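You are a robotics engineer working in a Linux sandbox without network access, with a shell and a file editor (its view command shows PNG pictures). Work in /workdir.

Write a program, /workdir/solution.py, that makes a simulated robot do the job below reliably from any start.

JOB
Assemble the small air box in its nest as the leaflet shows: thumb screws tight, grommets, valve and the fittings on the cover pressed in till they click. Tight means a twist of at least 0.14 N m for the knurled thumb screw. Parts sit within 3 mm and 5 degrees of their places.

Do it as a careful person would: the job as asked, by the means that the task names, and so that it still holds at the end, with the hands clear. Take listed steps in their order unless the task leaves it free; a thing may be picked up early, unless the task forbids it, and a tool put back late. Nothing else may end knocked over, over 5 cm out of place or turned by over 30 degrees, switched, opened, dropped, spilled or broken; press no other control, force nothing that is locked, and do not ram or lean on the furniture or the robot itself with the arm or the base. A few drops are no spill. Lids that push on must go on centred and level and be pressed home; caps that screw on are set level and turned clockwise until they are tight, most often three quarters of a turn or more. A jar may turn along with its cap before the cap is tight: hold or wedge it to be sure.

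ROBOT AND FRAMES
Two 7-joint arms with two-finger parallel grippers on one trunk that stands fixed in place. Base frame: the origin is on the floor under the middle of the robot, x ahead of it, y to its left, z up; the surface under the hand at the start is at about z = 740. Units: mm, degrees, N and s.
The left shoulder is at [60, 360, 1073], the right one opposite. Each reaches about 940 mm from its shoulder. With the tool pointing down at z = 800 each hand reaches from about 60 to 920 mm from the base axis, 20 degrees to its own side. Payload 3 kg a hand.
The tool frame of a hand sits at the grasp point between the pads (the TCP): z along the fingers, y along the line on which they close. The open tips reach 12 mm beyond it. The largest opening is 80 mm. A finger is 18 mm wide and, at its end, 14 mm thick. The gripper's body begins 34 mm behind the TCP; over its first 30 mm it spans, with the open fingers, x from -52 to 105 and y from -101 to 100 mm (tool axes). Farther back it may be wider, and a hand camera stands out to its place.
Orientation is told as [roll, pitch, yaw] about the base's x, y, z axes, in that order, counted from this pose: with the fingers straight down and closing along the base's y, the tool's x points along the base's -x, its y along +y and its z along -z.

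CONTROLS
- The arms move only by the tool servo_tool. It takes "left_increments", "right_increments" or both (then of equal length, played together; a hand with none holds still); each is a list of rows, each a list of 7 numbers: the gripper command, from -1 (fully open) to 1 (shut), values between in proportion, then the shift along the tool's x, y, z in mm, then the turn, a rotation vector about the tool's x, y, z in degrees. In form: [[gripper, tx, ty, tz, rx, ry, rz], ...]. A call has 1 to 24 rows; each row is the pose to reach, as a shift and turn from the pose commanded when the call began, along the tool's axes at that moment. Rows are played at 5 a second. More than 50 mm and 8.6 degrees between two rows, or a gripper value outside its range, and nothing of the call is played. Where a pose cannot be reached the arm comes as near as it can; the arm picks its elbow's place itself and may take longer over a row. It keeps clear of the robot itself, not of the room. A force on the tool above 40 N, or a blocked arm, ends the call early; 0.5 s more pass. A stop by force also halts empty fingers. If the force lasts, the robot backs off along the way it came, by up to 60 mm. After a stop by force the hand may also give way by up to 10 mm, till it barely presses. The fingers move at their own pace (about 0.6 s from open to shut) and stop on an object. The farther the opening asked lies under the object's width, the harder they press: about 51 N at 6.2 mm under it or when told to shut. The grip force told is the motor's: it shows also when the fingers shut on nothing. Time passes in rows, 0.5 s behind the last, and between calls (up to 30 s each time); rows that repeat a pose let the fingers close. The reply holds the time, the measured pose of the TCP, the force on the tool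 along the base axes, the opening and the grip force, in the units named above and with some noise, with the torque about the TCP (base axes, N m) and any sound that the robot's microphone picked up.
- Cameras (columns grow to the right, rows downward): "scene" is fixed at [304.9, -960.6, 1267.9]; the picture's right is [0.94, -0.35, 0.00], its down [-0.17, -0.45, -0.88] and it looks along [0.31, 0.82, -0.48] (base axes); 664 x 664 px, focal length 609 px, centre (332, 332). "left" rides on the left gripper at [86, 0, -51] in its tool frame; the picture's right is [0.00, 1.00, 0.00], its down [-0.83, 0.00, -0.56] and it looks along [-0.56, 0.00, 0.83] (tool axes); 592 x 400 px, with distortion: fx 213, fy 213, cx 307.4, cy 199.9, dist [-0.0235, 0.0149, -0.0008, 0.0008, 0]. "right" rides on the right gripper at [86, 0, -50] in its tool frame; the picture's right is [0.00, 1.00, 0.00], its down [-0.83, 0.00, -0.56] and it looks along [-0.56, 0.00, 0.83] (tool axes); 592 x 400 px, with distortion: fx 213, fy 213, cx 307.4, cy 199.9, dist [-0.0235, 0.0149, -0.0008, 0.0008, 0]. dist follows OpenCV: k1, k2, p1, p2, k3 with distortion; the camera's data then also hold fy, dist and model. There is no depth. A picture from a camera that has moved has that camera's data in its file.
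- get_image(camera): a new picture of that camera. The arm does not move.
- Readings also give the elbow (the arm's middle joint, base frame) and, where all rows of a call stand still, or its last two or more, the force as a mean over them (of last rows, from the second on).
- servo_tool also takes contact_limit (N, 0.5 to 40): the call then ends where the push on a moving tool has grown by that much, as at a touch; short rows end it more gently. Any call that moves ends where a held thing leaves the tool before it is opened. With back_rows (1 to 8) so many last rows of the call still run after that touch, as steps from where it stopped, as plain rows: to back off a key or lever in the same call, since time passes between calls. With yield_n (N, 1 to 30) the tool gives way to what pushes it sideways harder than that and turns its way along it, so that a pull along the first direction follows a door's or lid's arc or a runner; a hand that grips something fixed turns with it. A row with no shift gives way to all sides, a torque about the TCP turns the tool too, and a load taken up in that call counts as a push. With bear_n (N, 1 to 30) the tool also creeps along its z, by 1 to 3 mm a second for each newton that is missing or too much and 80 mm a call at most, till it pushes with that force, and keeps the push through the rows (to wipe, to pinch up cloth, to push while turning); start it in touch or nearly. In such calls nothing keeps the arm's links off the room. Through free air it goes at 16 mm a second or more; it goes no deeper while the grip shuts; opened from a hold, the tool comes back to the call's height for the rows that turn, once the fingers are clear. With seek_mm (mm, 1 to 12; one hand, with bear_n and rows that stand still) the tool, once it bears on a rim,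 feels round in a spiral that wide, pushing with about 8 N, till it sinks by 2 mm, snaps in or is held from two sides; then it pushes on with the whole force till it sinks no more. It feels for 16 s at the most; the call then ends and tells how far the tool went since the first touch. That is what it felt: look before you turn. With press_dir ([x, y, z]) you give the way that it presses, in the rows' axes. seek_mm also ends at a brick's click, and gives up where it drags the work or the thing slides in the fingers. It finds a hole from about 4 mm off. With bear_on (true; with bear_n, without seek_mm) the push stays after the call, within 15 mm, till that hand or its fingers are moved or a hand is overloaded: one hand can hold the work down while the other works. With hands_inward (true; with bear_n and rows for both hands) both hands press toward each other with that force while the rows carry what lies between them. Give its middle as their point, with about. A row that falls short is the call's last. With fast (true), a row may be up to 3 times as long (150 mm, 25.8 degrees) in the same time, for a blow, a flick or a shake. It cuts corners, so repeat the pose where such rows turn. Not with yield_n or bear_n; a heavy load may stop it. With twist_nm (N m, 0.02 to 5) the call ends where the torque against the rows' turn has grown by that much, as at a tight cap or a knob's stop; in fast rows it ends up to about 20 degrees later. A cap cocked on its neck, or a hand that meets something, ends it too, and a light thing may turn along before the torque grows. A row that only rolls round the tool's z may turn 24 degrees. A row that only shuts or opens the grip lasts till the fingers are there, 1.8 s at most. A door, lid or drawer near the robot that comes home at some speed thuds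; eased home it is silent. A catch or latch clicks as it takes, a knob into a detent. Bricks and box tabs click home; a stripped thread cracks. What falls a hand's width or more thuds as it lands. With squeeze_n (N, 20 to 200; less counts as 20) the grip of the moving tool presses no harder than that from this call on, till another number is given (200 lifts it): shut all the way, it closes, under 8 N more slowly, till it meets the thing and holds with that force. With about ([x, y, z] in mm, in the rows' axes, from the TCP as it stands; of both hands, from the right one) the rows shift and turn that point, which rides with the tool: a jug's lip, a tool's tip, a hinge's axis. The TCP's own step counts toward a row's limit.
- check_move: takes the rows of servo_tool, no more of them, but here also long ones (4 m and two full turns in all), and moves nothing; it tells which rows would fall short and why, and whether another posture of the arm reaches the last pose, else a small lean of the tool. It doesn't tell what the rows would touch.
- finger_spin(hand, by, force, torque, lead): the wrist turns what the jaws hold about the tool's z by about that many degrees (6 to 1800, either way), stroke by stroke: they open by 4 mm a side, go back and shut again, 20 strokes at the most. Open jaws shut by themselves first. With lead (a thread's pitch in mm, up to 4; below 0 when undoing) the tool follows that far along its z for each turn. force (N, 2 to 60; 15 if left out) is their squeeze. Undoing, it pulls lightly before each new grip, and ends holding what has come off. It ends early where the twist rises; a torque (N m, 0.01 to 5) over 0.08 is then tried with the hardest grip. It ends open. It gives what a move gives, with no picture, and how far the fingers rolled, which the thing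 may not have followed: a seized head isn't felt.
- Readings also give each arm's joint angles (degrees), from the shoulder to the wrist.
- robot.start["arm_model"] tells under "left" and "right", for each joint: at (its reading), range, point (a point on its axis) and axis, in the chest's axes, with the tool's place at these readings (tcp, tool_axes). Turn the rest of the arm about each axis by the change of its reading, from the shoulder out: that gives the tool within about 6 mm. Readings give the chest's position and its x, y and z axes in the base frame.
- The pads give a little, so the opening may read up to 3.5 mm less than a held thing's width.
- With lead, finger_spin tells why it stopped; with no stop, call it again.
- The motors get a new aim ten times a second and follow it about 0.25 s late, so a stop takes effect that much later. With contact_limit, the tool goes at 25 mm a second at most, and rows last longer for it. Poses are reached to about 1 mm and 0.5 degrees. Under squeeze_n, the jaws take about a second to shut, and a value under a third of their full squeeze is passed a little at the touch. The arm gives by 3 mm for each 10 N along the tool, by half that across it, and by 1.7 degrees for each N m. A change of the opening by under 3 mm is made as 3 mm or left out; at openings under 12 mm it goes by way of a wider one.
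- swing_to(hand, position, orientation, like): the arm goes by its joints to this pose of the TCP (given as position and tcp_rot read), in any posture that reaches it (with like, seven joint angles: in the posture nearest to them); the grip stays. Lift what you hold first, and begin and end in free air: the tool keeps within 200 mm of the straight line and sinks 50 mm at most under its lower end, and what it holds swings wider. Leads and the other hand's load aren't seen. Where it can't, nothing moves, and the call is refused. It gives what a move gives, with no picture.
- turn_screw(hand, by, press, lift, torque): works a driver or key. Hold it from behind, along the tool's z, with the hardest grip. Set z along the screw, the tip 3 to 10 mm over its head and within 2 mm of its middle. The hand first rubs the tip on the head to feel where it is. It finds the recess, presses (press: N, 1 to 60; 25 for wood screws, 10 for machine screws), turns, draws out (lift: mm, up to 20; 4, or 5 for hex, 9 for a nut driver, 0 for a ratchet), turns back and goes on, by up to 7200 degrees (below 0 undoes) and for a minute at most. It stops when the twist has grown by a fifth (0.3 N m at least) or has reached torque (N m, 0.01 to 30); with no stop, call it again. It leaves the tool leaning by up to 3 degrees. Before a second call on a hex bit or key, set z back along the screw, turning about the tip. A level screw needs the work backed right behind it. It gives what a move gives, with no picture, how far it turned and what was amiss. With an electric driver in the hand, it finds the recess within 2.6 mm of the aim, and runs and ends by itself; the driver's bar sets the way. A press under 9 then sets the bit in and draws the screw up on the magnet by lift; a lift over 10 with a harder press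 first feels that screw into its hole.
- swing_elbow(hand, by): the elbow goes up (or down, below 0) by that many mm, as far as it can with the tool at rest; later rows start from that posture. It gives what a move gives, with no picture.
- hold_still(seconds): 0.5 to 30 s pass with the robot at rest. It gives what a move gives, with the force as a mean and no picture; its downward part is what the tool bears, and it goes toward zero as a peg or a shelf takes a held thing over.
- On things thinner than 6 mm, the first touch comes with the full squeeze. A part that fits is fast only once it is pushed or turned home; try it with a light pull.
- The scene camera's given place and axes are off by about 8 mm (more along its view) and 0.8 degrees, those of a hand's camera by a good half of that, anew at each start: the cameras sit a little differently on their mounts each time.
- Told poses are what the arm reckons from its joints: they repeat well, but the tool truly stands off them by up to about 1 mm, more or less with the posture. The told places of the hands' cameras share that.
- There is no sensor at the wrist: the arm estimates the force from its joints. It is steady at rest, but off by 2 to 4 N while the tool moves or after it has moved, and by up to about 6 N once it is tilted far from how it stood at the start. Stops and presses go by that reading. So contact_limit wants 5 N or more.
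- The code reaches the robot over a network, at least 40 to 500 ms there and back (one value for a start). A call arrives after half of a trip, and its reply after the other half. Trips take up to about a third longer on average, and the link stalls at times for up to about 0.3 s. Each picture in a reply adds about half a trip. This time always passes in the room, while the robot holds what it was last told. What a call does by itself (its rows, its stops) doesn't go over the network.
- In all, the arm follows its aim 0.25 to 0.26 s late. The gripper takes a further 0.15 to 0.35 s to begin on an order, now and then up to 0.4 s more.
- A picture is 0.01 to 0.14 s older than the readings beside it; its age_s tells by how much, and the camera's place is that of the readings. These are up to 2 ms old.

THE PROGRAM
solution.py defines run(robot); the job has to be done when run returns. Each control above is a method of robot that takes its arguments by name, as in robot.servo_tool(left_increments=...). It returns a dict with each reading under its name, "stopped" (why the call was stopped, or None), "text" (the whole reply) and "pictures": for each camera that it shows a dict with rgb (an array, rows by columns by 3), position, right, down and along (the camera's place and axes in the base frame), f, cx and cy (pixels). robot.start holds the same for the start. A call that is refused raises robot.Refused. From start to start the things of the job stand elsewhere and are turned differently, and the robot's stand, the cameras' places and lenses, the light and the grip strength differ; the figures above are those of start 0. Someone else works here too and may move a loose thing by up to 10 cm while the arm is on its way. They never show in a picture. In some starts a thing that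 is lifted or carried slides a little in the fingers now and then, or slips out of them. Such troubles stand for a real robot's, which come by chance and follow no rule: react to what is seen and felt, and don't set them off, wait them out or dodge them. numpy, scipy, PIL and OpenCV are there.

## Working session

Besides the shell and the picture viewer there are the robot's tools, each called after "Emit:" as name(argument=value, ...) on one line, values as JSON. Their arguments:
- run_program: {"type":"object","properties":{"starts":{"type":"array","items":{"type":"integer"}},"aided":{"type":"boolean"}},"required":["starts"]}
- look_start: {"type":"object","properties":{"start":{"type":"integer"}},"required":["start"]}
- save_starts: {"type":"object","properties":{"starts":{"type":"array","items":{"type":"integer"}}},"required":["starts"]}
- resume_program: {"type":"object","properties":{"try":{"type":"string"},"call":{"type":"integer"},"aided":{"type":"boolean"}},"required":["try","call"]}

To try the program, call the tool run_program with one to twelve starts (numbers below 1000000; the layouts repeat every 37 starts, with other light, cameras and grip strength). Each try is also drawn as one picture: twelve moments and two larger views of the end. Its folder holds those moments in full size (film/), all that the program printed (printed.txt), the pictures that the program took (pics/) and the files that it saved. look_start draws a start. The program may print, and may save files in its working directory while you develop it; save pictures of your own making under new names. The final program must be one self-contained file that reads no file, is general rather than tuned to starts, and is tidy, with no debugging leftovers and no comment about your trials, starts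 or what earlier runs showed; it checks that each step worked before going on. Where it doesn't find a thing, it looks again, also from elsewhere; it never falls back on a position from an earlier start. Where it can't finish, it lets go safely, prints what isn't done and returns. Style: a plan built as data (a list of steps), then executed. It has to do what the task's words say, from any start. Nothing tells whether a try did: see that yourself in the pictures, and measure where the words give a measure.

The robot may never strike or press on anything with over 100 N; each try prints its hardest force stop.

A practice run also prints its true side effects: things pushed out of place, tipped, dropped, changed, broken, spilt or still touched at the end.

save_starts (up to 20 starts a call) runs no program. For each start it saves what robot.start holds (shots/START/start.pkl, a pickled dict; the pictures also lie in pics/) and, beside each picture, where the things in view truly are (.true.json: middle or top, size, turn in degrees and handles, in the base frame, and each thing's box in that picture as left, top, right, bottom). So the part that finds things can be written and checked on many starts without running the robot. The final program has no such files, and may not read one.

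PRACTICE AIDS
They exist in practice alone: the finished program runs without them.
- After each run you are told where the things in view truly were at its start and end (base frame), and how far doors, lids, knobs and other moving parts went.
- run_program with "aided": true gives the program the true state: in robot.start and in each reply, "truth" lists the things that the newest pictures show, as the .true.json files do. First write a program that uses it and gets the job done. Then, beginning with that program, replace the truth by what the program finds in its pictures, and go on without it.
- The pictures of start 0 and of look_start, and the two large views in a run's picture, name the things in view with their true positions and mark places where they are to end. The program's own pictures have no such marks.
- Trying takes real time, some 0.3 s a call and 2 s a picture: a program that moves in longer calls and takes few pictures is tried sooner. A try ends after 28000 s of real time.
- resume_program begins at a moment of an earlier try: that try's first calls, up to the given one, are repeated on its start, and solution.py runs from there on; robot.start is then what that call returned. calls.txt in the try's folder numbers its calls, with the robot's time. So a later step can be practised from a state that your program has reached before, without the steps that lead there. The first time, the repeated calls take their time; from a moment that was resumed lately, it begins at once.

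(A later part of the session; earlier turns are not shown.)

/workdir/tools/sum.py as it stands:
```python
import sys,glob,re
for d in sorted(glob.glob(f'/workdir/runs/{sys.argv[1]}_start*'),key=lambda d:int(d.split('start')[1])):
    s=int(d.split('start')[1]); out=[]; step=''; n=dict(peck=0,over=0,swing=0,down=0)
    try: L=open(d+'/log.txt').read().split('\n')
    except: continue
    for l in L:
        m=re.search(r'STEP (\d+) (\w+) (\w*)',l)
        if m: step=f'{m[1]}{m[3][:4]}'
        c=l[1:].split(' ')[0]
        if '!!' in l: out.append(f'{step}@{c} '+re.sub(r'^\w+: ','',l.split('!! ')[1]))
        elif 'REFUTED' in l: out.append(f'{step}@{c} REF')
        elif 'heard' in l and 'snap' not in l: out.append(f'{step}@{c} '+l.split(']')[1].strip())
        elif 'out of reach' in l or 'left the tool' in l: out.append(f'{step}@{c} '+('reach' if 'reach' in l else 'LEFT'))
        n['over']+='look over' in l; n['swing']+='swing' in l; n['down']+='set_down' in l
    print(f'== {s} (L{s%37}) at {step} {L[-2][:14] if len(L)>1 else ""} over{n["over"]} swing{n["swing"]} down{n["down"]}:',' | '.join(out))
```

Emit:
run_program(starts=[113,115,117,119,121,122,123,124])

```text
start 113: the program ran to its end; ended at 1644 s after 1172 calls; force stops 1, the hardest at 40 N; side effects: none; picture: runs/042_start113/film.png
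truly, at the start (base frame, mm): water baffle middle [904.0, -227.0, 751.0], turned -67.0 degrees; support grid middle [755.0, 460.0, 744.0], turned -179.0 degrees; small filter element middle [505.0, 440.0, 758.0], turned 113.0 degrees; small air box cover middle [452.0, -289.0, 769.0], turned -87.0 degrees; brass bush middle [656.0, 244.0, 752.0], turned 56.0 degrees; brass bush middle [416.0, -101.0, 752.0], turned 78.0 degrees; brass bush middle [736.0, 240.0, 752.0], turned 9.0 degrees; flow straightener middle [743.0, -250.0, 766.0], turned -13.0 degrees; mounting grommet middle [810.0, 313.0, 749.0], turned -109.0 degrees; mounting grommet middle [519.0, -144.0, 749.0], turned -82.0 degrees; mounting grommet middle [724.0, -187.0, 762.0], turned -119.0 degrees; knurled thumb screw middle [748.0, 122.0, 765.0], turned -90.0 degrees; knurled thumb screw middle [612.0, -164.0, 748.0], turned 72.0 degrees; knurled thumb screw middle [700.0, 26.0, 765.0], turned -5.0 degrees; knurled thumb screw middle [892.0, -301.0, 748.0], turned 63.0 degrees; drain valve middle [702.0, 278.0, 749.0], turned 155.0 degrees
truly, at the end (base frame, mm): water baffle middle [355.0, 11.0, 745.0], turned 178.0 degrees; support grid middle [755.0, 460.0, 744.0], turned -179.0 degrees; small filter element middle [505.0, 440.0, 758.0], turned 113.0 degrees; small air box cover middle [452.0, -289.0, 769.0], turned -87.0 degrees; brass bush middle [526.0, -68.0, 771.0], turned 39.0 degrees; brass bush middle [594.0, -68.0, 771.0], turned -33.0 degrees; flow straightener middle [743.0, -250.0, 766.0], turned -13.0 degrees; mounting grommet middle [595.0, -68.0, 766.0], turned -157.0 degrees; mounting grommet middle [527.0, -68.0, 766.0], turned -89.0 degrees; knurled thumb screw middle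 [748.0, 122.0, 765.0], turned -90.0 degrees; knurled thumb screw middle [612.0, -164.0, 748.0], turned 72.0 degrees; knurled thumb screw middle [700.0, 26.0, 765.0], turned -5.0 degrees; knurled thumb screw middle [892.0, -301.0, 748.0], turned 63.0 degrees; drain valve middle [702.0, 278.0, 749.0], turned 155.0 degrees; blanking bung middle [774.0, -392.0, 750.0], turned 0.0 degrees; air temperature sensor middle [617.0, -304.0, 749.0], turned 147.0 degrees
fit_part: the right arm stopped: right hand out of reach, approached as far as the arm can
fit_part: no baffle is to be seen
FAILED at 13 t=1644 cpu=109 mem=333

start 115: the program ran to its end; ended at 4246 s after 2423 calls; force stops 6, the hardest at 46 N; side effects: none; picture: runs/042_start115/film.png
truly, at the start (base frame, mm): water baffle middle [697.0, -182.0, 753.0], turned 0.0 degrees; support grid middle [681.0, 481.0, 744.0], turned 43.0 degrees; small filter element middle [476.0, 320.0, 758.0], turned 80.0 degrees; small air box cover middle [513.0, -261.0, 769.0], turned -80.0 degrees; brass bush middle [424.0, -51.0, 752.0], turned -76.0 degrees; brass bush middle [702.0, -22.0, 755.0], turned -90.0 degrees; brass bush middle [670.0, -45.0, 752.0], turned 104.0 degrees; flow straightener middle [809.0, -207.0, 753.0], turned -42.0 degrees; mounting grommet middle [666.0, 395.0, 758.0], turned -53.0 degrees; mounting grommet middle [613.0, 334.0, 749.0], turned -92.0 degrees; mounting grommet middle [567.0, 429.0, 749.0], turned -21.0 degrees; knurled thumb screw middle [679.0, 272.0, 748.0], turned 43.0 degrees; knurled thumb screw middle [743.0, 326.0, 748.0], turned 71.0 degrees; knurled thumb screw middle [628.0, -275.0, 748.0], turned 27.0 degrees; knurled thumb screw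 middle [690.0, 220.0, 751.0], turned 130.0 degrees; drain valve middle [643.0, 421.0, 748.0], turned 40.0 degrees
truly, at the end (base frame, mm): water baffle middle [697.0, -182.0, 753.0], turned 0.0 degrees; support grid middle [681.0, 480.0, 744.0], turned 43.0 degrees; small filter element middle [476.0, 320.0, 758.0], turned 80.0 degrees; small air box cover middle [513.0, -261.0, 769.0], turned -80.0 degrees; brass bush middle [424.0, -51.0, 752.0], turned -76.0 degrees; brass bush middle [702.0, -22.0, 755.0], turned -90.0 degrees; brass bush middle [670.0, -45.0, 752.0], turned 104.0 degrees; flow straightener middle [809.0, -207.0, 753.0], turned -42.0 degrees; mounting grommet middle [591.0, 117.0, 771.0], turned -4.0 degrees; mounting grommet middle [526.0, -66.0, 768.0], turned 90.0 degrees; mounting grommet middle [622.0, -53.0, 758.0], turned -130.0 degrees; knurled thumb screw middle [679.0, 272.0, 748.0], turned 43.0 degrees; knurled thumb screw middle [743.0, 326.0, 748.0], turned 71.0 degrees; knurled thumb screw middle [628.0, -275.0, 748.0], turned 27.0 degrees; knurled thumb screw middle [690.0, 220.0, 751.0], turned 130.0 degrees; drain valve middle [643.0, 421.0, 748.0], turned 40.0 degrees
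fit_part: the left arm stopped: stopped in row 10 (left hand): the held thing left the tool; the commanded pose is now the measured one
fit_part: the grommet is not in the hand
fit_part: the jaws did not close on the grommet as planned
fit_part: the grommet does not go in
press: the grommet does not sit as deep as it should
fit_part: the grommet does not go in
press: the grommet does not sit as deep as it should
press: the grommet does not sit as deep as it should
fit_part: the jaws did not close on the grommet as planned
fit_part: the grommet has moved
fit_part: the grommet has moved
fit_part: the grommet has moved
fit_part: the grommet has moved
fit_part: the jaws did not close on the grommet as planned
fit_part: the grommet has moved
FAILED at 1 t=4246 cpu=317 mem=334

start 117: the program ran to its end; ended at 3057 s after 1861 calls; force stops 0; side effects: none; picture: runs/042_start117/film.png
truly, at the start (base frame, mm): water baffle middle [855.0, -291.0, 751.0], turned 51.0 degrees; support grid middle [746.0, 419.0, 744.0], turned 9.0 degrees; small filter element middle [428.0, 309.0, 758.0], turned -46.0 degrees; small air box cover middle [512.0, -270.0, 769.0], turned -7.0 degrees; brass bush middle [622.0, 260.0, 752.0], turned -2.0 degrees; brass bush middle [702.0, -22.0, 755.0], turned -90.0 degrees; brass bush middle [692.0, -100.0, 755.0], turned 63.0 degrees; flow straightener middle [732.0, -299.0, 766.0], turned -131.0 degrees; mounting grommet middle [751.0, 323.0, 749.0], turned 76.0 degrees; mounting grommet middle [768.0, 234.0, 749.0], turned 28.0 degrees; mounting grommet middle [702.0, 74.0, 760.0], turned -90.0 degrees; knurled thumb screw middle [748.0, 122.0, 765.0], turned -90.0 degrees; knurled thumb screw middle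 [826.0, -192.0, 748.0], turned 81.0 degrees; knurled thumb screw middle [856.0, 304.0, 751.0], turned -88.0 degrees; knurled thumb screw middle [673.0, 33.0, 765.0], turned -171.0 degrees; drain valve middle [563.0, 206.0, 749.0], turned 17.0 degrees
truly, at the end (base frame, mm): small air box cover middle [560.0, 50.0, 832.0], turned -90.0 degrees; brass bush middle [488.0, 225.0, 750.0], turned 66.0 degrees; brass bush middle [525.0, -68.0, 771.0], turned 150.0 degrees; brass bush middle [593.0, -69.0, 771.0], turned 76.0 degrees; flow straightener middle [732.0, -299.0, 766.0], turned -131.0 degrees; mounting grommet middle [525.0, -68.0, 766.0], turned -40.0 degrees; mounting grommet middle [482.0, 228.0, 752.0], turned 92.0 degrees; mounting grommet middle [593.0, -69.0, 766.0], turned -69.0 degrees; knurled thumb screw middle [637.0, -21.0, 819.0], turned 96.0 degrees; knurled thumb screw middle [637.0, 119.0, 822.0], turned -15.0 degrees; knurled thumb screw middle [483.0, -20.0, 822.0], turned 31.0 degrees; knurled thumb screw middle [483.0, 120.0, 819.0], turned -1.0 degrees; air temperature sensor middle [440.0, 21.0, 749.0], turned 108.0 degrees; breather elbow middle [745.0, -195.0, 759.0], turned -90.0 degrees; outlet dust cap middle [691.0, -389.0, 760.0], turned -4.0 degrees
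fit_part: the grommet does not go in
fit_part: the grommet has moved
fit_part: the right arm stopped: stopped in row 4 (right hand): the held thing left the tool; the commanded pose is now the measured one
press: the bush does not sit as deep as it should
fit_part: no bush is to be seen
FAILED at 7 t=3057 cpu=132 mem=334

start 119: the program ran to its end; ended at 1528 s after 712 calls; force stops 0; side effects: none; picture: runs/042_start119/film.png
truly, at the start (base frame, mm): water baffle middle [697.0, -132.0, 753.0], turned 0.0 degrees; support grid middle [753.0, 471.0, 744.0], turned 159.0 degrees; small filter element middle [421.0, 408.0, 758.0], turned -167.0 degrees; small air box cover middle [511.0, -273.0, 769.0], turned 144.0 degrees; brass bush middle [702.0, 76.0, 755.0], turned -90.0 degrees; brass bush middle [435.0, -39.0, 752.0], turned 5.0 degrees; brass bush middle [669.0, 4.0, 752.0], turned -57.0 degrees; flow straightener middle [749.0, -152.0, 766.0], turned -81.0 degrees; mounting grommet middle [652.0, 443.0, 749.0], turned 108.0 degrees; mounting grommet middle [515.0, 266.0, 749.0], turned -65.0 degrees; mounting grommet middle [678.0, 265.0, 749.0], turned -89.0 degrees; knurled thumb screw middle [748.0, 172.0, 765.0], turned -90.0 degrees; knurled thumb screw middle [615.0, 281.0, 748.0], turned 139.0 degrees; knurled thumb screw middle [556.0, -87.0, 748.0], turned 70.0 degrees; knurled thumb screw middle [738.0, -64.0, 759.0], turned -85.0 degrees; drain valve middle [781.0, 420.0, 748.0], turned -111.0 degrees
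truly, at the end (base frame, mm): water baffle middle [560.0, 117.0, 762.0], turned -90.0 degrees; support grid middle [311.0, -87.0, 744.0], turned -60.0 degrees; small filter element middle [421.0, 408.0, 758.0], turned -167.0 degrees; small air box cover middle [511.0, -273.0, 769.0], turned 144.0 degrees; brass bush middle [595.0, -19.0, 771.0], turned -78.0 degrees; brass bush middle [532.0, 283.0, 752.0], turned -128.0 degrees; brass bush middle [526.0, -19.0, 771.0], turned -139.0 degrees; flow straightener middle [749.0, -152.0, 766.0], turned -81.0 degrees; mounting grommet middle [526.0, 217.0, 766.0], turned -19.0 degrees; mounting grommet middle [527.0, -19.0, 766.0], turned -69.0 degrees; mounting grommet middle [595.0, -18.0, 766.0], turned -89.0 degrees; knurled thumb screw middle [748.0, 172.0, 765.0], turned -90.0 degrees; knurled thumb screw middle [615.0, 281.0, 748.0], turned 139.0 degrees; knurled thumb screw middle [556.0, -87.0, 748.0], turned 70.0 degrees; knurled thumb screw middle [738.0, -64.0, 759.0], turned -85.0 degrees; drain valve middle [320.0, -28.0, 748.0], turned 30.0 degrees
fit_part: the hand met something on its way to the valve
fit_part: the hand met something on its way to the valve
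fit_part: the hand met something on its way to the valve
fit_part: the hand met something on its way to the valve
fit_part: the hand met something on its way to the valve
fit_part: the hand met something on its way to the valve
fit_part: the hand met something on its way to the valve
fit_part: the hand met something on its way to the valve
fit_part: the hand met something on its way to the valve
fit_part: the hand met something on its way to the valve
FAILED at 14 t=1528 cpu=98 mem=330

start 121: the program ran to its end; ended at 1012 s after 613 calls; force stops 0; side effects: none; picture: runs/042_start121/film.png
truly, at the start (base frame, mm): water baffle middle [697.0, -182.0, 753.0], turned 0.0 degrees; support grid middle [791.0, 372.0, 744.0], turned 100.0 degrees; small filter element middle [513.0, 423.0, 758.0], turned 92.0 degrees; small air box cover middle [512.0, -326.0, 769.0], turned -170.0 degrees; brass bush middle [543.0, -112.0, 752.0], turned -99.0 degrees; brass bush middle [780.0, -158.0, 752.0], turned 107.0 degrees; brass bush middle [580.0, -107.0, 752.0], turned 59.0 degrees; flow straightener middle [830.0, -277.0, 753.0], turned 128.0 degrees; mounting grommet middle [588.0, 244.0, 749.0], turned -10.0 degrees; mounting grommet middle [818.0, 331.0, 749.0], turned -57.0 degrees; mounting grommet middle [750.0, 240.0, 749.0], turned -144.0 degrees; knurled thumb screw middle [663.0, 234.0, 748.0], turned -84.0 degrees; knurled thumb screw middle [698.0, 122.0, 765.0], turned -166.0 degrees; knurled thumb screw middle [803.0, -224.0, 748.0], turned 15.0 degrees; knurled thumb screw middle [512.0, 225.0, 751.0], turned -103.0 degrees; drain valve middle [657.0, 313.0, 749.0], turned -12.0 degrees
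truly, at the end (base frame, mm): water baffle middle [697.0, -182.0, 753.0], turned 0.0 degrees; support grid middle [791.0, 372.0, 744.0], turned 100.0 degrees; small filter element middle [513.0, 423.0, 758.0], turned 92.0 degrees; small air box cover middle [512.0, -326.0, 769.0], turned -170.0 degrees; brass bush middle [543.0, -112.0, 752.0], turned -99.0 degrees; brass bush middle [780.0, -158.0, 752.0], turned 107.0 degrees; brass bush middle [587.0, -164.0, 752.0], turned -59.0 degrees; flow straightener middle [830.0, -277.0, 753.0], turned 128.0 degrees; mounting grommet middle [526.0, 168.0, 766.0], turned -58.0 degrees; mounting grommet middle [818.0, 331.0, 749.0], turned -68.0 degrees; mounting grommet middle [527.0, -68.0, 766.0], turned -115.0 degrees; knurled thumb screw middle [663.0, 234.0, 748.0], turned -84.0 degrees; knurled thumb screw middle [698.0, 122.0, 765.0], turned -166.0 degrees; knurled thumb screw middle [803.0, -224.0, 748.0], turned 15.0 degrees; knurled thumb screw middle [512.0, 225.0, 751.0], turned -103.0 degrees; drain valve middle [657.0, 313.0, 749.0], turned -12.0 degrees
fit_part: the grommet does not go in
fit_part: the grommet is not where it was set down
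fit_part: the grommet has moved
fit_part: the grommet has moved
fit_part: the grommet has moved
fit_part: the grommet has moved
fit_part: the grommet has moved
fit_part: the grommet has moved
fit_part: the grommet has moved
fit_part: the grommet has moved
fit_part: the grommet has moved
FAILED at 5 t=808 cpu=73 mem=329

start 122: the program ran to its end; ended at 4890 s after 2643 calls; force stops 4, the hardest at 40 N; side effects: none; picture: runs/042_start122/film.png
truly, at the start (base frame, mm): water baffle middle [747.0, -232.0, 753.0], turned 0.0 degrees; support grid middle [824.0, 353.0, 744.0], turned -25.0 degrees; small filter element middle [553.0, 304.0, 758.0], turned -84.0 degrees; small air box cover middle [440.0, -302.0, 769.0], turned -111.0 degrees; brass bush middle [650.0, 247.0, 752.0], turned -123.0 degrees; brass bush middle [621.0, -382.0, 752.0], turned 121.0 degrees; brass bush middle [624.0, -301.0, 752.0], turned 105.0 degrees; flow straightener middle [772.0, -445.0, 753.0], turned 134.0 degrees; mounting grommet middle [691.0, 228.0, 749.0], turned 55.0 degrees; mounting grommet middle [752.0, 355.0, 749.0], turned 87.0 degrees; mounting grommet middle [830.0, 328.0, 750.0], turned 32.0 degrees; knurled thumb screw middle [750.0, -24.0, 765.0], turned -142.0 degrees; knurled thumb screw middle [717.0, 124.0, 748.0], turned -81.0 degrees; knurled thumb screw middle [797.0, -122.0, 763.0], turned 21.0 degrees; knurled thumb screw middle [701.0, -242.0, 751.0], turned 54.0 degrees; drain valve middle [789.0, 212.0, 749.0], turned 160.0 degrees
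truly, at the end (base frame, mm): small air box cover middle [610.0, 0.0, 832.0], turned -90.0 degrees; brass bush middle [576.0, 118.0, 771.0], turned 102.0 degrees; brass bush middle [644.0, -117.0, 771.0], turned 17.0 degrees; brass bush middle [529.0, -17.0, 746.0], turned 2.0 degrees; mounting grommet middle [576.0, 118.0, 766.0], turned 114.0 degrees; mounting grommet middle [576.0, -117.0, 767.0], turned -85.0 degrees; mounting grommet middle [644.0, -118.0, 766.0], turned 11.0 degrees; knurled thumb screw middle [687.0, -70.0, 819.0], turned 32.0 degrees; knurled thumb screw middle [687.0, 70.0, 819.0], turned 59.0 degrees; knurled thumb screw middle [533.0, 70.0, 819.0], turned -12.0 degrees; knurled thumb screw middle [533.0, -70.0, 819.0], turned 72.0 degrees; blanking bung middle [638.0, 48.0, 838.0], turned 29.0 degrees; air temperature sensor middle [585.0, 12.0, 839.0], turned -92.0 degrees; breather elbow middle [586.0, 67.0, 843.0], turned -91.0 degrees; outlet dust cap middle [610.0, -46.0, 864.0], turned 145.0 degrees
press: the bush does not sit as deep as it should
press: the grommet does not sit as deep as it should
press: the grommet does not sit as deep as it should
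fit_part: the right arm stopped: stopped in row 16 (right hand): the held thing left the tool; the commanded pose is now the measured one
fit_part: the bush does not go in
fit_part: the right arm stopped: stopped in row 4 (right hand): the held thing left the tool; the commanded pose is now the measured one
fit_part: the right arm stopped: stopped in row 4 (right hand): the held thing left the tool; the commanded pose is now the measured one
fit_part: the screw is not where it was set down
tighten: a screw does not draw down
fit_part: the sensor is not where it was set down
DONE t=4890 cpu=241 mem=345

start 123: the program ran to its end; ended at 3549 s after 1906 calls; force stops 2, the hardest at 41 N; side effects: none; picture: runs/042_start123/film.png
truly, at the start (base frame, mm): water baffle middle [658.0, -430.0, 751.0], turned 113.0 degrees; support grid middle [769.0, 461.0, 744.0], turned 173.0 degrees; small filter element middle [510.0, 433.0, 758.0], turned 119.0 degrees; small air box cover middle [474.0, -189.0, 769.0], turned 92.0 degrees; brass bush middle [669.0, 201.0, 752.0], turned -94.0 degrees; brass bush middle [672.0, 21.0, 755.0], turned -2.0 degrees; brass bush middle [773.0, -56.0, 752.0], turned 48.0 degrees; flow straightener middle [820.0, -175.0, 753.0], turned 21.0 degrees; mounting grommet middle [475.0, 270.0, 749.0], turned -52.0 degrees; mounting grommet middle [680.0, 362.0, 749.0], turned -70.0 degrees; mounting grommet middle [730.0, -238.0, 762.0], turned -76.0 degrees; knurled thumb screw middle [745.0, 261.0, 748.0], turned 21.0 degrees; knurled thumb screw middle [746.0, 307.0, 748.0], turned -140.0 degrees; knurled thumb screw middle [805.0, -240.0, 748.0], turned -22.0 degrees; knurled thumb screw middle [744.0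, -159.0, 764.0], turned -163.0 degrees; drain valve middle [669.0, 286.0, 749.0], turned -118.0 degrees
truly, at the end (base frame, mm): small filter element middle [560.0, 99.0, 802.0], turned 90.0 degrees; small air box cover middle [560.0, 99.0, 832.0], turned -90.0 degrees; brass bush middle [594.0, -18.0, 771.0], turned -37.0 degrees; flow straightener middle [835.0, -163.0, 753.0], turned 36.0 degrees; mounting grommet middle [594.0, -18.0, 766.0], turned 112.0 degrees; knurled thumb screw middle [483.0, 29.0, 822.0], turned 76.0 degrees; knurled thumb screw middle [637.0, 30.0, 822.0], turned -111.0 degrees; knurled thumb screw middle [483.0, 169.0, 822.0], turned -74.0 degrees; knurled thumb screw middle [832.0, -196.0, 751.0], turned -106.0 degrees; blanking bung middle [689.0, -54.0, 750.0], turned -174.0 degrees; air temperature sensor middle [736.0, -98.0, 755.0], turned -90.0 degrees; breather elbow middle [566.0, -365.0, 748.0], turned 148.0 degrees; outlet dust cap middle [708.0, -299.0, 767.0], turned -4.0 degrees; small air box housing middle [560.0, 100.0, 775.0], turned -90.0 degrees; leaflet middle [894.0, 100.0, 873.0], turned -90.0 degrees
fit_part: the grommet does not go in
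press: the bush does not sit as deep as it should
fit_part: the left arm stopped: stopped in row 4 (left hand): the held thing left the tool; the commanded pose is now the measured one
fit_part: the bush does not come to lie as needed
fit_part: the bush does not come to lie as needed
fit_part: the right arm stopped: stopped in row 17 (right hand): the held thing left the tool; the commanded pose is now the measured one
fit_part: the right arm stopped: stopped in row 5 (right hand): the held thing left the tool; the commanded pose is now the measured one
fit_part: the right arm stopped: stopped in row 4 (right hand): the held thing left the tool; the commanded pose is now the measured one
locate_base: the cover is not in its place
locate_base: the cover is not in its place
locate_base: the cover is not in its place
locate_base: the cover is not in its place
locate_base: the cover is not in its place
locate_base: the cover is not in its place
locate_base: the cover is not in its place
locate_base: the cover is not in its place
locate_base: the cover is not in its place
locate_base: the cover is not in its place
hands_clear: no way for the right hand
FAILED at 28 t=3549 cpu=230 mem=326

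start 124: the program ran to its end; ended at 1919 s after 1124 calls; force stops 0; side effects: none; picture: runs/042_start124/film.png
truly, at the start (base frame, mm): water baffle middle [673.0, -127.0, 751.0], turned -178.0 degrees; support grid middle [709.0, 444.0, 744.0], turned -160.0 degrees; small filter element middle [438.0, 466.0, 758.0], turned -87.0 degrees; small air box cover middle [503.0, -226.0, 769.0], turned 113.0 degrees; brass bush middle [519.0, 264.0, 752.0], turned -124.0 degrees; brass bush middle [864.0, -177.0, 752.0], turned 144.0 degrees; brass bush middle [398.0, -2.0, 752.0], turned -139.0 degrees; flow straightener middle [833.0, -274.0, 753.0], turned -15.0 degrees; mounting grommet middle [608.0, 262.0, 749.0], turned -48.0 degrees; mounting grommet middle [476.0, 318.0, 749.0], turned -179.0 degrees; mounting grommet middle [702.0, 124.0, 760.0], turned -90.0 degrees; knurled thumb screw middle [756.0, 257.0, 748.0], turned -132.0 degrees; knurled thumb screw middle [748.0, 124.0, 765.0], turned -90.0 degrees; knurled thumb screw middle [748.0, 76.0, 765.0], turned -90.0 degrees; knurled thumb screw middle [748.0, 28.0, 765.0], turned -90.0 degrees; drain valve middle [681.0, 254.0, 749.0], turned -13.0 degrees
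truly, at the end (base frame, mm): small air box cover middle [560.0, 101.0, 832.0], turned -90.0 degrees; brass bush middle [525.0, -18.0, 771.0], turned -127.0 degrees; brass bush middle [593.0, -18.0, 771.0], turned -155.0 degrees; brass bush middle [526.0, 218.0, 771.0], turned -52.0 degrees; flow straightener middle [833.0, -274.0, 753.0], turned -15.0 degrees; mounting grommet middle [526.0, 218.0, 766.0], turned -62.0 degrees; mounting grommet middle [593.0, -18.0, 766.0], turned 141.0 degrees; mounting grommet middle [525.0, -18.0, 766.0], turned 22.0 degrees; knurled thumb screw middle [637.0, 170.0, 822.0], turned -168.0 degrees; knurled thumb screw middle [483.0, 170.0, 822.0], turned 135.0 degrees; knurled thumb screw middle [483.0, 30.0, 822.0], turned 121.0 degrees; knurled thumb screw middle [637.0, 30.0, 822.0], turned 118.0 degrees; blanking bung middle [760.0, -54.0, 750.0], turned 114.0 degrees; air temperature sensor middle [804.0, -141.0, 749.0], turned -149.0 degrees; breather elbow middle [703.0, -386.0, 748.0], turned 169.0 degrees; outlet dust cap middle [746.0, -233.0, 767.0], turned -41.0 degrees
fit_part: the bush does not go in
tighten: no way for the left hand
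tighten: no way for the left hand
tighten: no way for the left hand
tighten: no way for the left hand
tighten: no way for the left hand
tighten: no way for the left hand
tighten: no way for the left hand
tighten: no way for the left hand
tighten: no way for the left hand
tighten: no way for the left hand
hands_clear: no way for the left hand
FAILED at 31 t=1846 cpu=86 mem=327
```

```bash
cd /workdir; python tools/sum.py 042
```

```text
== 113 (L2) at 13baff [1172 1644s] ! over34 swing146 down2: 13baff@419 reach | 13baff@419 the right arm stopped: right hand out of reach, approached as far as the arm can | 13baff@424 reach | 13baff@427 heard thud | 13baff@496 REF | 13baff@546 REF | 13baff@715 REF | 13baff@828 REF | 13baff@863 REF | 13baff@906 REF | 13baff@997 REF | 13baff@1069 REF | 13baff@1170 no baffle is to be seen | 13baff@1172 FAILED at 13 t=1644 cpu=109 mem=333
== 115 (L4) at 1grom [2423 4246s] ! over52 swing297 down3: 3grom@166 LEFT | 3grom@166 the left arm stopped: stopped in row 10 (left hand): the held thing left the tool; the commanded pose is now the measured one | 3grom@215 LEFT | 3grom@218 the grommet is not in the hand | 3grom@263 LEFT | 5grom@325 REF | 5grom@354 REF | 5grom@378 REF | 5grom@468 the jaws did not close on the grommet as planned | 5grom@497 REF | 5grom@537 REF | 5grom@572 REF | 5grom@643 REF | 5grom@750 REF | 5grom@786 heard pop, pop | 5grom@912 the grommet does not go in | 2grom@946 REF | 2grom@946 the grommet does not sit as deep as it should | 1grom@1119 the grommet does not go in | 1grom@1138 REF | 5grom@1239 REF | 5grom@1301 REF | 5grom@1371 heard pop | 4grom@1489 REF | 4grom@1489 the grommet does not sit as deep as it should | 3grom@1512 REF | 3grom@1540 REF | 3grom@1563 REF | 3grom@1588 REF | 3grom@1617 REF | 3grom@1822 REF | 3grom@1921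 REF | 3grom@1970 REF | 3grom@1999 REF | 3grom@2059 heard pop | 2grom@2166 REF | 2grom@2166 the grommet does not sit as deep as it should | 1grom@2210 REF | 1grom@2260 the jaws did not close on the grommet as planned | 1grom@2283 the grommet has moved | 1grom@2307 the grommet has moved | 1grom@2331 the grommet has moved | 1grom@2357 the grommet has moved | 1grom@2396 the jaws did not close on the grommet as planned | 1grom@2421 the grommet has moved | 1grom@2423 FAILED at 1 t=4246 cpu=317 mem=334
== 117 (L6) at 7bush [1861 3057s] ! over35 swing200 down4: 1grom@161 the grommet does not go in | 1grom@188 LEFT | 3grom@227 the grommet has moved | 3grom@236 REF | 9bush@442 LEFT | 20scre@769 LEFT | 23scre@826 LEFT | 24scre@859 LEFT | 26scre@894 LEFT | 27scre@930 LEFT | 29scre@1003 LEFT | 29scre@1007 LEFT | 29scre@1007 the right arm stopped: stopped in row 4 (right hand): the held thing left the tool; the commanded pose is now the measured one | 29scre@1066 LEFT | 30scre@1108 LEFT | 31scre@1131 LEFT | 32scre@1145 LEFT | 32scre@1147 heard pop | 8bush@1171 REF | 8bush@1171 the bush does not sit as deep as it should | 7bush@1859 no bush is to be seen | 7bush@1861 FAILED at 7 t=3057 cpu=132 mem=334
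== 119 (L8) at 14valv [712 1528s] !! over1 swing79 down1: 14valv@512 the hand met something on its way to the valve | 14valv@536 the hand met something on its way to the valve | 14valv@560 the hand met something on its way to the valve | 14valv@579 the hand met something on its way to the valve | 14valv@598 the hand met something on its way to the valve | 14valv@621 the hand met something on its way to the valve | 14valv@641 the hand met something on its way to the valve | 14valv@664 the hand met something on its way to the valve | 14valv@686 the hand met something on its way to the valve | 14valv@708 the hand met something on its way to the valve | 14valv@712 FAILED at 14 t=1528 cpu=98 mem=330
== 121 (L10) at 5grom [613 1012s] !! over5 swing67 down2: 3grom@295 the grommet does not go in | 5grom@390 LEFT | 5grom@412 REF | 5grom@412 the grommet is not where it was set down | 5grom@458 REF | 5grom@515 the grommet has moved | 5grom@527 the grommet has moved | 5grom@540 the grommet has moved | 5grom@549 the grommet has moved | 5grom@560 the grommet has moved | 5grom@573 the grommet has moved | 5grom@586 the grommet has moved | 5grom@599 the grommet has moved | 5grom@611 the grommet has moved | 5grom@613 FAILED at 5 t=808 cpu=73 mem=329
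== 122 (L11) at 45 [2643 4890s] ! over34 swing234 down7: 3grom@158 LEFT | 9bush@350 LEFT | 15valv@526 heard pop | 10bush@590 REF | 10bush@590 the bush does not sit as deep as it should | 4grom@616 the grommet does not sit as deep as it should | 3grom@638 REF | 3grom@673 LEFT | 4grom@733 the grommet does not sit as deep as it should | 3grom@756 LEFT | 3grom@756 the right arm stopped: stopped in row 16 (right hand): the held thing left the tool; the commanded pose is now the measured one | 9bush@890 LEFT | 9bush@971 the bush does not go in | 9bush@995 LEFT | 18cove@1154 LEFT | 18cove@1154 the right arm stopped: stopped in row 4 (right hand): the held thing left the tool; the commanded pose is now the measured one | 18cove@1192 LEFT | 18cove@1192 the right arm stopped: stopped in row 4 (right hand): the held thing left the tool; the commanded pose is now the measured one | 20scre@1275 LEFT | 23scre@1337 LEFT | 24scre@1370 LEFT | 26scre@1400 LEFT | 27scre@1436 LEFT | 29scre@1488 REF | 29scre@1488 the screw is not where it was set down | 31scre@1583 LEFT | 31scre@1585 heard pop | 31scre@1589 a screw does not draw down | 31scre@1623 LEFT | 33scre@1675 LEFT | 34scre@1694 LEFT | 37elbo@1811 LEFT | 39sens@1947 REF | 39sens@1947 the sensor is not where it was set down | 39sens@1982 REF | 39sens@2049 REF | 39sens@2186 REF | 39sens@2233 REF | 39sens@2445 REF | 45@2643 DONE t=4890 cpu=241 mem=345
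== 123 (L12) at 28scre [1906 3549s] ! over6 swing233 down24: 1grom@233 the grommet does not go in | 3grom@314 LEFT | 5grom@371 LEFT | 14valv@646 heard pop | 8bush@662 REF | 8bush@662 the bush does not sit as deep as it should | 7bush@745 heard thud | 7bush@745 LEFT | 7bush@745 the left arm stopped: stopped in row 4 (left hand): the held thing left the tool; the commanded pose is now the measured one | 7bush@953 the bush does not come to lie as needed | 7bush@1123 the bush does not come to lie as needed | 7bush@1286 LEFT | 7bush@1286 the right arm stopped: stopped in row 17 (right hand): the held thing left the tool; the commanded pose is now the measured one | 7bush@1378 LEFT | 7bush@1378 the right arm stopped: stopped in row 5 (right hand): the held thing left the tool; the commanded pose is now the measured one | 20scre@1629 LEFT | 20scre@1631 LEFT | 20scre@1631 the right arm stopped: stopped in row 4 (right hand): the held thing left the tool; the commanded pose is now the measured one | 21scre@1723 LEFT | 26scre@1805 REF | 28scre@1904 the cover is not in its place | 28scre@1905 the cover is not in its place | 28scre@1906 the cover is not in its place | 28scre@1906 the cover is not in its place | 28scre@1906 the cover is not in its place | 28scre@1906 the cover is not in its place | 28scre@1906 the cover is not in its place | 28scre@1906 the cover is not in its place | 28scre@1906 the cover is not in its place | 28scre@1906 the cover is not in its place | 28scre@1906 no way for the right hand | 28scre@1906 FAILED at 28 t=3549 cpu=230 mem=326
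== 124 (L13) at 31scre [1124 1919s] ! over5 swing91 down2: 7bush@276 LEFT | 9bush@367 the bush does not go in | 13baff@479 REF | 13baff@514 REF | 13baff@554 REF | 13baff@584 REF | 20scre@868 LEFT | 21scre@899 LEFT | 26scre@995 LEFT | 27scre@1025 LEFT | 31scre@1122 no way for the left hand | 31scre@1123 no way for the left hand | 31scre@1124 no way for the left hand | 31scre@1124 no way for the left hand | 31scre@1124 no way for the left hand | 31scre@1124 no way for the left hand | 31scre@1124 no way for the left hand | 31scre@1124 no way for the left hand | 31scre@1124 no way for the left hand | 31scre@1124 no way for the left hand | 31scre@1124 no way for the left hand | 31scre@1124 FAILED at 31 t=1846 cpu=86 mem=327
```

```bash
cd /workdir; L(){ awk -v a=$2 -v b=$3 '{c=substr($1,2)+0; if(c>=a&&c<=b) print}' runs/$1/log.txt | grep -av swing_elbow | cut -c1-${4:-170}; }; declare -f L > tools/L.sh; L 042_start124 1060 1123; echo; L 042_start117 1108 1172
```

```text
[1061 1766s]     load [0.2 0.6 0.2] [ 0.1 -1.1  1.2] s0.28 w21.6 gf41.9
[1061 1766s]   set_down
[1065 1776s]     feel 2.0 z764.4 xy[-0.3 -0.1] 
[1067 1778s]   released at [272.1 -50.5   2.2] tilt 75.0
[1076 1792s]   measured screw[ 517.8 -190.3  747.9] t75 s0.59 local [290.2 -41.9   7.9] moved 1.7 15 (was s0.28)
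[1076 1792s]   way R w21/35 u37y-75-d38y120 t0 (0.5/0.9)
[1085 1810s]     feel -0.1 z756.4 xy[-0.2 -0.1] 
[1088 1814s]     grip True w20.5/21.3 gf37.9
[1090 1815s]     load [-0.1 -0.2 -0.3] [ 0.5 -2.5 -0.4] s0.50 w20.5 gf37.5
[1090 1815s]   insert
[1094 1824s]     load [ 0.   0.3 -0. ] [ 0.4 -0.1 -0.3] s0.57 w20.5 gf37.3
[1094 1824s]     sighted cover [-0.   0.1  0.2] 0.5 s0.41 n1
[1098 1830s]     feel -0.7 z857.5 xy[-0.4 -0.3] 
[1101 1834s]     feel 0.4 z849.0 xy[0.3 0.1] 
[1105 1837s]     load [ 0.3  0.  -0.1] [-0.2  0.2  0.1] s0.44 w20.5 gf38.1
[1107 1840s]   released at [-70.2  77.1  67. ] tilt 0.4
[1108 1841s] STEP 30 start_screw screw try 1 cpu 83
[1108 1841s]   upright left d0y-60
[1112 1850s]     sighted screw [ 0.   0.2 -0.1] -0.0 s0.64 n1
[1116 1857s]     feel -0.1 z845.4 xy[-0.1 -0.1] 
[1119 1861s]     grip True w20.5/21.3 gf38.0
[1120 1914s]     spin 900.0 z843.8
[1122 1916s] STEP 31 tighten screw try 1 cpu 84
[1122 1916s]   upright left d0y165
[1122 1916s] !! tighten: no way for the left hand
[1123 1917s] STEP 31 tighten screw try 2 cpu 84
[1123 1917s]   upright left d0y165
[1123 1917s] !! tighten: no way for the left hand

[1108 1756s]      stopped: stopped in row 1 (right hand): the held thing left the tool; the commanded pose is now the measured one
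[1109 1758s]     grip True w20.8/21.3 gf33.6
[1110 1810s]     spin 900.0 z844.2
[1112 1811s] STEP 31 tighten screw try 1 cpu 93
[1112 1811s]   upright right d0y-45
[1115 1814s]     sighted screw [-0.2 -0.5 -0. ] 0.0 s0.59 n1
[1119 1820s]     feel 0.5 z844.0 xy[-0.2 -0.4] 
[1125 1826s]     grip True w20.3/21.3 gf36.0
[1126 1887s]     spin 950.0 z841.8
[1127 1887s]      stopped: the twist at the wrist rose to the torque asked for
[1127 1911s]     spin 135.0 z841.3
[1128 1912s]     jaws 32 tz-0.06
[1131 1915s]      stopped: stopped in row 1 (right hand): the held thing left the tool; the commanded pose is now the measured one
[1132 1917s]     grip True w20.8/21.3 gf34.1
[1133 1918s]     jaws 0 tz0.03
[1134 1918s]      stopped: stopped in row 4 (right hand): the torque grew by the amount asked; the commanded pose is now the measured one
[1134 1919s]     turn 10 tz-0.06 gf32.0
[1135 1921s]     turn 17 tz-0.27 gf32.6
[1136 1922s]     jaws 32 tz-0.06
[1137 1923s] STEP 32 tighten screw try 1 cpu 93
[1137 1923s]   upright right d0y-30
[1140 1927s]     sighted screw [ 0.7 -0.2  0.1] 0.0 s0.68 n1
[1142 1930s]     feel -0.1 z843.4 xy[0.2 0.3] 
[1145 1932s]      stopped: stopped in row 1 (right hand): the held thing left the tool; the commanded pose is now the measured one
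[1146 1934s]     grip True w20.5/21.3 gf33.4
[1147 1934s]      heard pop
[1147 1934s]      stopped: it has come off its thread and is still held
[1147 1968s]     spin 410.0 z843.3
[1148 1968s]      stopped: the twist at the wrist rose to the torque asked for
[1148 2016s]     spin 647.0 z842.3
[1149 2016s]     jaws 32 tz-0.04
[1153 2022s]     grip True w20.3/21.3 gf33.3
[1154 2023s]     jaws 0 tz0.02
[1155 2023s]      stopped: stopped in row 2 (right hand): the torque grew by the amount asked; the commanded pose is now the measured one
[1155 2024s]     turn 2 tz0.18 gf33.2
[1156 2026s]     turn 17 tz-0.35 gf34.0
[1157 2027s]     jaws 32 tz-0.09
[1157 2027s] STEP 2 press grommet try 2 cpu 94
[1157 2027s]   upright left False
[1157 2027s] STEP 4 press grommet try 2 cpu 94
[1157 2027s]   upright left False
[1157 2027s] STEP 6 press grommet try 2 cpu 94
[1157 2027s]   upright left False
[1157 2027s] STEP 8 press bush try 2 cpu 94
[1157 2027s]   upright right d0y90
[1160 2036s]     feel -0.7 z790.8 xy[-0.7  0.4] 
[1171 2053s]   measured bush[527.6 165.6 772.2] t6 s0.00 local [-115.4  -32.1   32.2] moved 3.5 6 (was s0.39)
[1171 2053s]   REFUTED bush[525.7 168.2 771. ] t0 s0.39
[1171 2053s] !! press: the bush does not sit as deep as it should
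[1172 2054s] STEP 2 press grommet try 3 cpu 94
[1172 2054s]   upright left False
[1172 2054s] STEP 7 fit_part bush try 2 cpu 94
[1172 2054s]   look over [376. 676.  18. 318.]
```

```bash
cd /workdir; . tools/L.sh; L 042_start122 495 530; echo; L 042_start122 1570 1590; echo; L 042_start123 622 650
```

```text
[497 817s]     feel -0.2 z761.6 xy[0.1 0.1] 
[499 819s]     grip True w14.5/15.5 gf16.1
[501 821s]     load [-0.4 -0.  -1.2] [ 0.3 -2.5  0. ] s0.42 w14.5 gf16.4
[501 821s]   insert
[504 827s]     load [-0.1 -0.1  0.4] [ 0.1 -2.2  0. ] s0.46 w14.9 gf17.2
[504 827s]     sighted housing [-0.3  0.4  0. ] 0.0 s0.58 n1
[508 831s]     load [-0.2 -0.   0.1] [ 0.2 -0.3  0. ] s0.47 w14.9 gf17.5
[508 831s]     sighted housing [-0.1  0.5  0.3] 0.0 s0.57 n1
[512 836s]     feel 0.4 z783.7 xy[0.4 0.2] 
[516 842s]     feel 6.9 z779.4 xy[ 0.2 -0.2] touch
[517 842s]      heard snap
[517 842s]      stopped: stopped in row 3 (left hand): it sank and bears again, or is held from two sides; the commanded pose is now the measured one
[517 848s]     bear(20, 3){'seek_mm': 3} d[ 0.   0.2 -6.6] z772.8 F[ 0.6  0.9 -0.5]
[519 850s]   released at [-56.2 -22.4  12.1] tilt 0.8
[520 851s] STEP 15 press valve try 1 cpu 54
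[520 851s]   upright left d0y-60
[523 857s]     feel 5.1 z783.1 xy[ 1.1 -0.6] touch
[524 857s]      stopped: stopped in row 3 (left hand): the force on the tool passed its limit at 40 N (the readings are from after the stop); the commanded pose is now th
[524 858s]     bear(30, 8) d[ 0.7  0.6 -0.5] z782.6 F[ 0.4  0.2 -1.6]
[526 859s]      heard pop
[526 860s] STEP 16 fit_part grid try 1 cpu 54

[1571 2664s]     grip True w20.8/21.3 gf34.9
[1572 2724s]     spin 900.0 z843.4
[1574 2726s] STEP 31 tighten screw try 1 cpu 121
[1574 2726s]   upright left d0y-135
[1577 2730s]     sighted screw [-0.2  0.3 -0.1] -0.0 s0.64 n1
[1581 2736s]     feel -0.1 z843.4 xy[-0.2 -0. ] 
[1583 2737s]      stopped: stopped in row 1 (left hand): the held thing left the tool; the commanded pose is now the measured one
[1584 2740s]     grip True w20.5/21.3 gf33.6
[1585 2740s]      heard pop
[1585 2740s]      stopped: it has come off its thread and is still held
[1585 2798s]     spin 859.0 z842.7
[1586 2798s]      stopped: it has come off its thread and is still held
[1586 2801s]     spin 2.0 z842.7
[1587 2801s]      stopped: it has come off its thread and is still held
[1587 2805s]     spin 11.0 z842.5
[1588 2805s]      stopped: it has come off its thread and is still held
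[1588 2808s]     spin 2.0 z842.5
[1589 2809s]     jaws 32 tz0.13
[1589 2809s] !! tighten: a screw does not draw down
[1590 2810s] STEP 2 press grommet try 3 cpu 121
[1590 2810s]   upright left False
[1590 2810s] STEP 4 press grommet try 6 cpu 121
[1590 2810s]   upright left False
[1590 2810s] STEP 6 press grommet try 3 cpu 122
[1590 2810s]   upright left False
[1590 2810s] STEP 8 press bush try 3 cpu 122
[1590 2810s]   upright left d0y-90

[622 1004s]   measured valve[669.  285.9 749. ] t0 s0.59 local [-186.5  109.     9. ] moved 0.4 0 (was s0.45)
[622 1004s]   way L w16/30 u7y-75-u7y-45 t0 (0.6/1.9)
[630 1021s]     feel -0.1 z761.7 xy[ 0.2 -0.4] 
[632 1024s]     grip True w14.4/15.5 gf18.6
[634 1025s]     load [-0.3  0.  -0.3] [ 0.1 -3.4  0. ] s0.40 w14.4 gf18.6
[634 1025s]   insert
[638 1031s]     load [-0.   0.   0.6] [ 0.  -1.1  0. ] s0.48 w14.7 gf20.5
[638 1031s]     sighted housing [-0.7  0.6  0.4] -0.0 s0.45 n1
[642 1037s]     feel 0.2 z784.6 xy[-0.4 -0.3] 
[646 1041s]      heard pop
[646 1043s]     feel 6.2 z779.8 xy[ 0.9 -0.6] touch
[647 1043s]      stopped: stopped in row 3 (left hand): it sank and bears again, or is held from two sides; the commanded pose is now the measured one
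[647 1048s]     bear(20, 3){'seek_mm': 3} d[ 1.3 -0.8 -6.6] z773.2 F[-0.3  0.8  1.4]
[649 1051s]   released at [-55.7 -21.2  11.8] tilt 2.2
[649 1051s] STEP 2 press grommet try 2 cpu 48
[649 1051s]   upright left False
[649 1051s] STEP 4 press grommet try 2 cpu 48
[649 1051s]   upright left False
[649 1051s] STEP 6 press grommet try 2 cpu 48
[649 1051s]   upright left False
[649 1051s] STEP 8 press bush try 2 cpu 48
[649 1051s]   upright left d0y-75
```

```bash
cd /workdir; . tools/L.sh; L 042_start115 750 790; echo; L 042_start115 1345 1373; echo; L 042_start115 2035 2061; cat runs/042_start122/calls.txt | sed -n '522,528p' | cut -c1-250; ls runs/042_start122
```

```text
[750 1386s]   measured grommet[ 521.8 -313.4  796. ] t132 s0.23 local [363.3 -38.   56. ] moved 7.3 135 (was s0.47)
[750 1386s]     sighted cover [-0.   0.1  0.8] -0.1 s0.59 n3
[750 1386s]   REFUTED grommet[ 517.6 -317.9  792.2] t13 s0.47
[750 1386s]   look over [260. 530. 160. 460.]
[768 1414s]   measured filter[475.9 320.5 757.9] t0 s0.72 local [-270.6  -83.6   17.9] moved 0.5 0 (was s0.68)
[768 1414s]   stock(8 views): grommet[525.5 168.3 764.9] t0 s0.48 | missing []
[774 1426s]   measured grommet[525.3 168.6 765. ] t0 s0.52 local [-118.6  -34.2   25. ] moved 0.4 0 (was s0.48)
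[774 1426s]   way L w22/36 d0y-90-d0y-90 t0 (0.3/0.3)
[781 1439s]     feel 0.6 z780.1 xy[-0.4 -0.3] 
[783 1442s]     grip True w19.9/21.6 gf27.8
[785 1443s]     load [-0.1 -0.  -0.1] [-0.1  6.2  0. ] s0.39 w19.8 gf27.6
[785 1443s]   insert
[786 1443s]      heard pop, pop
[788 1448s]     load [-0.  -0.2 -0. ] [ 0.5  4.9 -0.1] s0.41 w19.8 gf27.1
[788 1448s]     sighted housing [-0.3 -0.1  1.6] 0.3 s0.30 n1

[1355 2358s]   measured cover[ 513.2 -261.4  769.2] t0 s0.65 local [311.3 -46.6  29.2] moved 0.5 0 (was s0.69)
[1355 2358s]   measured cap[ 729.2 -324.3  766.3] t0 s0.79 local [374.4 169.4  26.3] moved 1.0 0 (was s0.66)
[1355 2358s]   measured bung[ 653.9 -144.9  750.5] t0 s0.66 local [194.9  94.2  10.5] moved 0.2 0 (was s0.74)
[1355 2358s]   measured screw[ 627.9 -274.6  747.9] t75 s0.52 local [324.6  68.1   7.9] moved 0.4 0 (was s0.57)
[1355 2358s]   measured baffle[ 696.9 -182.1  753.2] t0 s0.70 local [232.2 137.2  13.2] moved 0.3 0 (was s0.74)
[1355 2358s]   measured sensor[ 654.8 -205.7  749.1] t90 s0.52 local [255.7  95.1   9.1] moved 0.4 1 (was s0.48)
[1355 2358s]   stock(8 views): grommet[528.6 -70.9 767.6] t67 s0.30 | missing []
[1362 2373s]   measured grommet[525.6 -67.9 764.9] t0 s0.57 local [117.8 -34.1  24.9] moved 5.1 67 (was s0.30)
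[1362 2373s]   way R w22/36 d0y90-u0y90 t0 (0.3/0.3)
[1368 2385s]     feel -0.5 z779.0 xy[-0.5  0. ] 
[1370 2388s]     grip True w21.1/21.6 gf27.3
[1371 2388s]      heard pop
[1372 2390s]     load [-0.4  0.1 -0.2] [-0.2  3.5  0. ] s0.55 w21.0 gf27.5
[1372 2390s]   insert

[2038 3540s]   measured filter[475.8 320.4 758. ] t0 s0.70 local [-270.4  -83.7   18. ] moved 1.3 0 (was s0.68)
[2038 3540s]   stock(8 views): grommet[526.1 167.  765.1] t0 s0.40 | missing []
[2046 3556s]   measured grommet[526.3 168.1 765.6] t1 s0.55 local [-118.1  -33.2   25.6] moved 1.2 1 (was s0.40)
[2046 3556s]   way L w22/36 u1y-90-d0y-90 t0 (0.3/0.3)
[2054 3570s]     feel 0.5 z780.7 xy[0.6 0.8] 
[2056 3573s]     grip True w21.0/21.6 gf28.4
[2058 3575s]     load [-0.2  0.1 -0.1] [ 0.1  5.6 -0. ] s0.42 w20.9 gf28.1
[2058 3575s]   insert
[2059 3575s]      heard pop
[2061 3580s]     load [0.1 0.4 0.7] [-0.1  1.5  0. ] s0.21 w20.9 gf27.8
[2061 3580s]     sighted housing FAILED
522 854.6 s servo_tool
523 856.8 s servo_tool
524 858.0 s servo_tool
525 859.3 s servo_tool
526 860.2 s servo_tool
527 862.0 s servo_tool
528 864.9 s servo_tool
calls.txt
film
film.png
log.txt
looks.pkl
pics
printed.txt
solution.py
state1.pkl
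state10.pkl
state11.pkl
state12.pkl
state13.pkl
state14.pkl
state15.pkl
state16.pkl
state17.pkl
state18.pkl
state19.pkl
state2.pkl
state20.pkl
state21.pkl
state22.pkl
state23.pkl
state24.pkl
state25.pkl
state26.pkl
state27.pkl
state28.pkl
state29.pkl
state3.pkl
state30.pkl
state31.pkl
state32.pkl
state33.pkl
state34.pkl
state35.pkl
state36.pkl
state37.pkl
state38.pkl
state39.pkl
state4.pkl
state40.pkl
state41.pkl
state42.pkl
state43.pkl
state44.pkl
state45.pkl
state5.pkl
state6.pkl
state7.pkl
state8.pkl
state9.pkl
```

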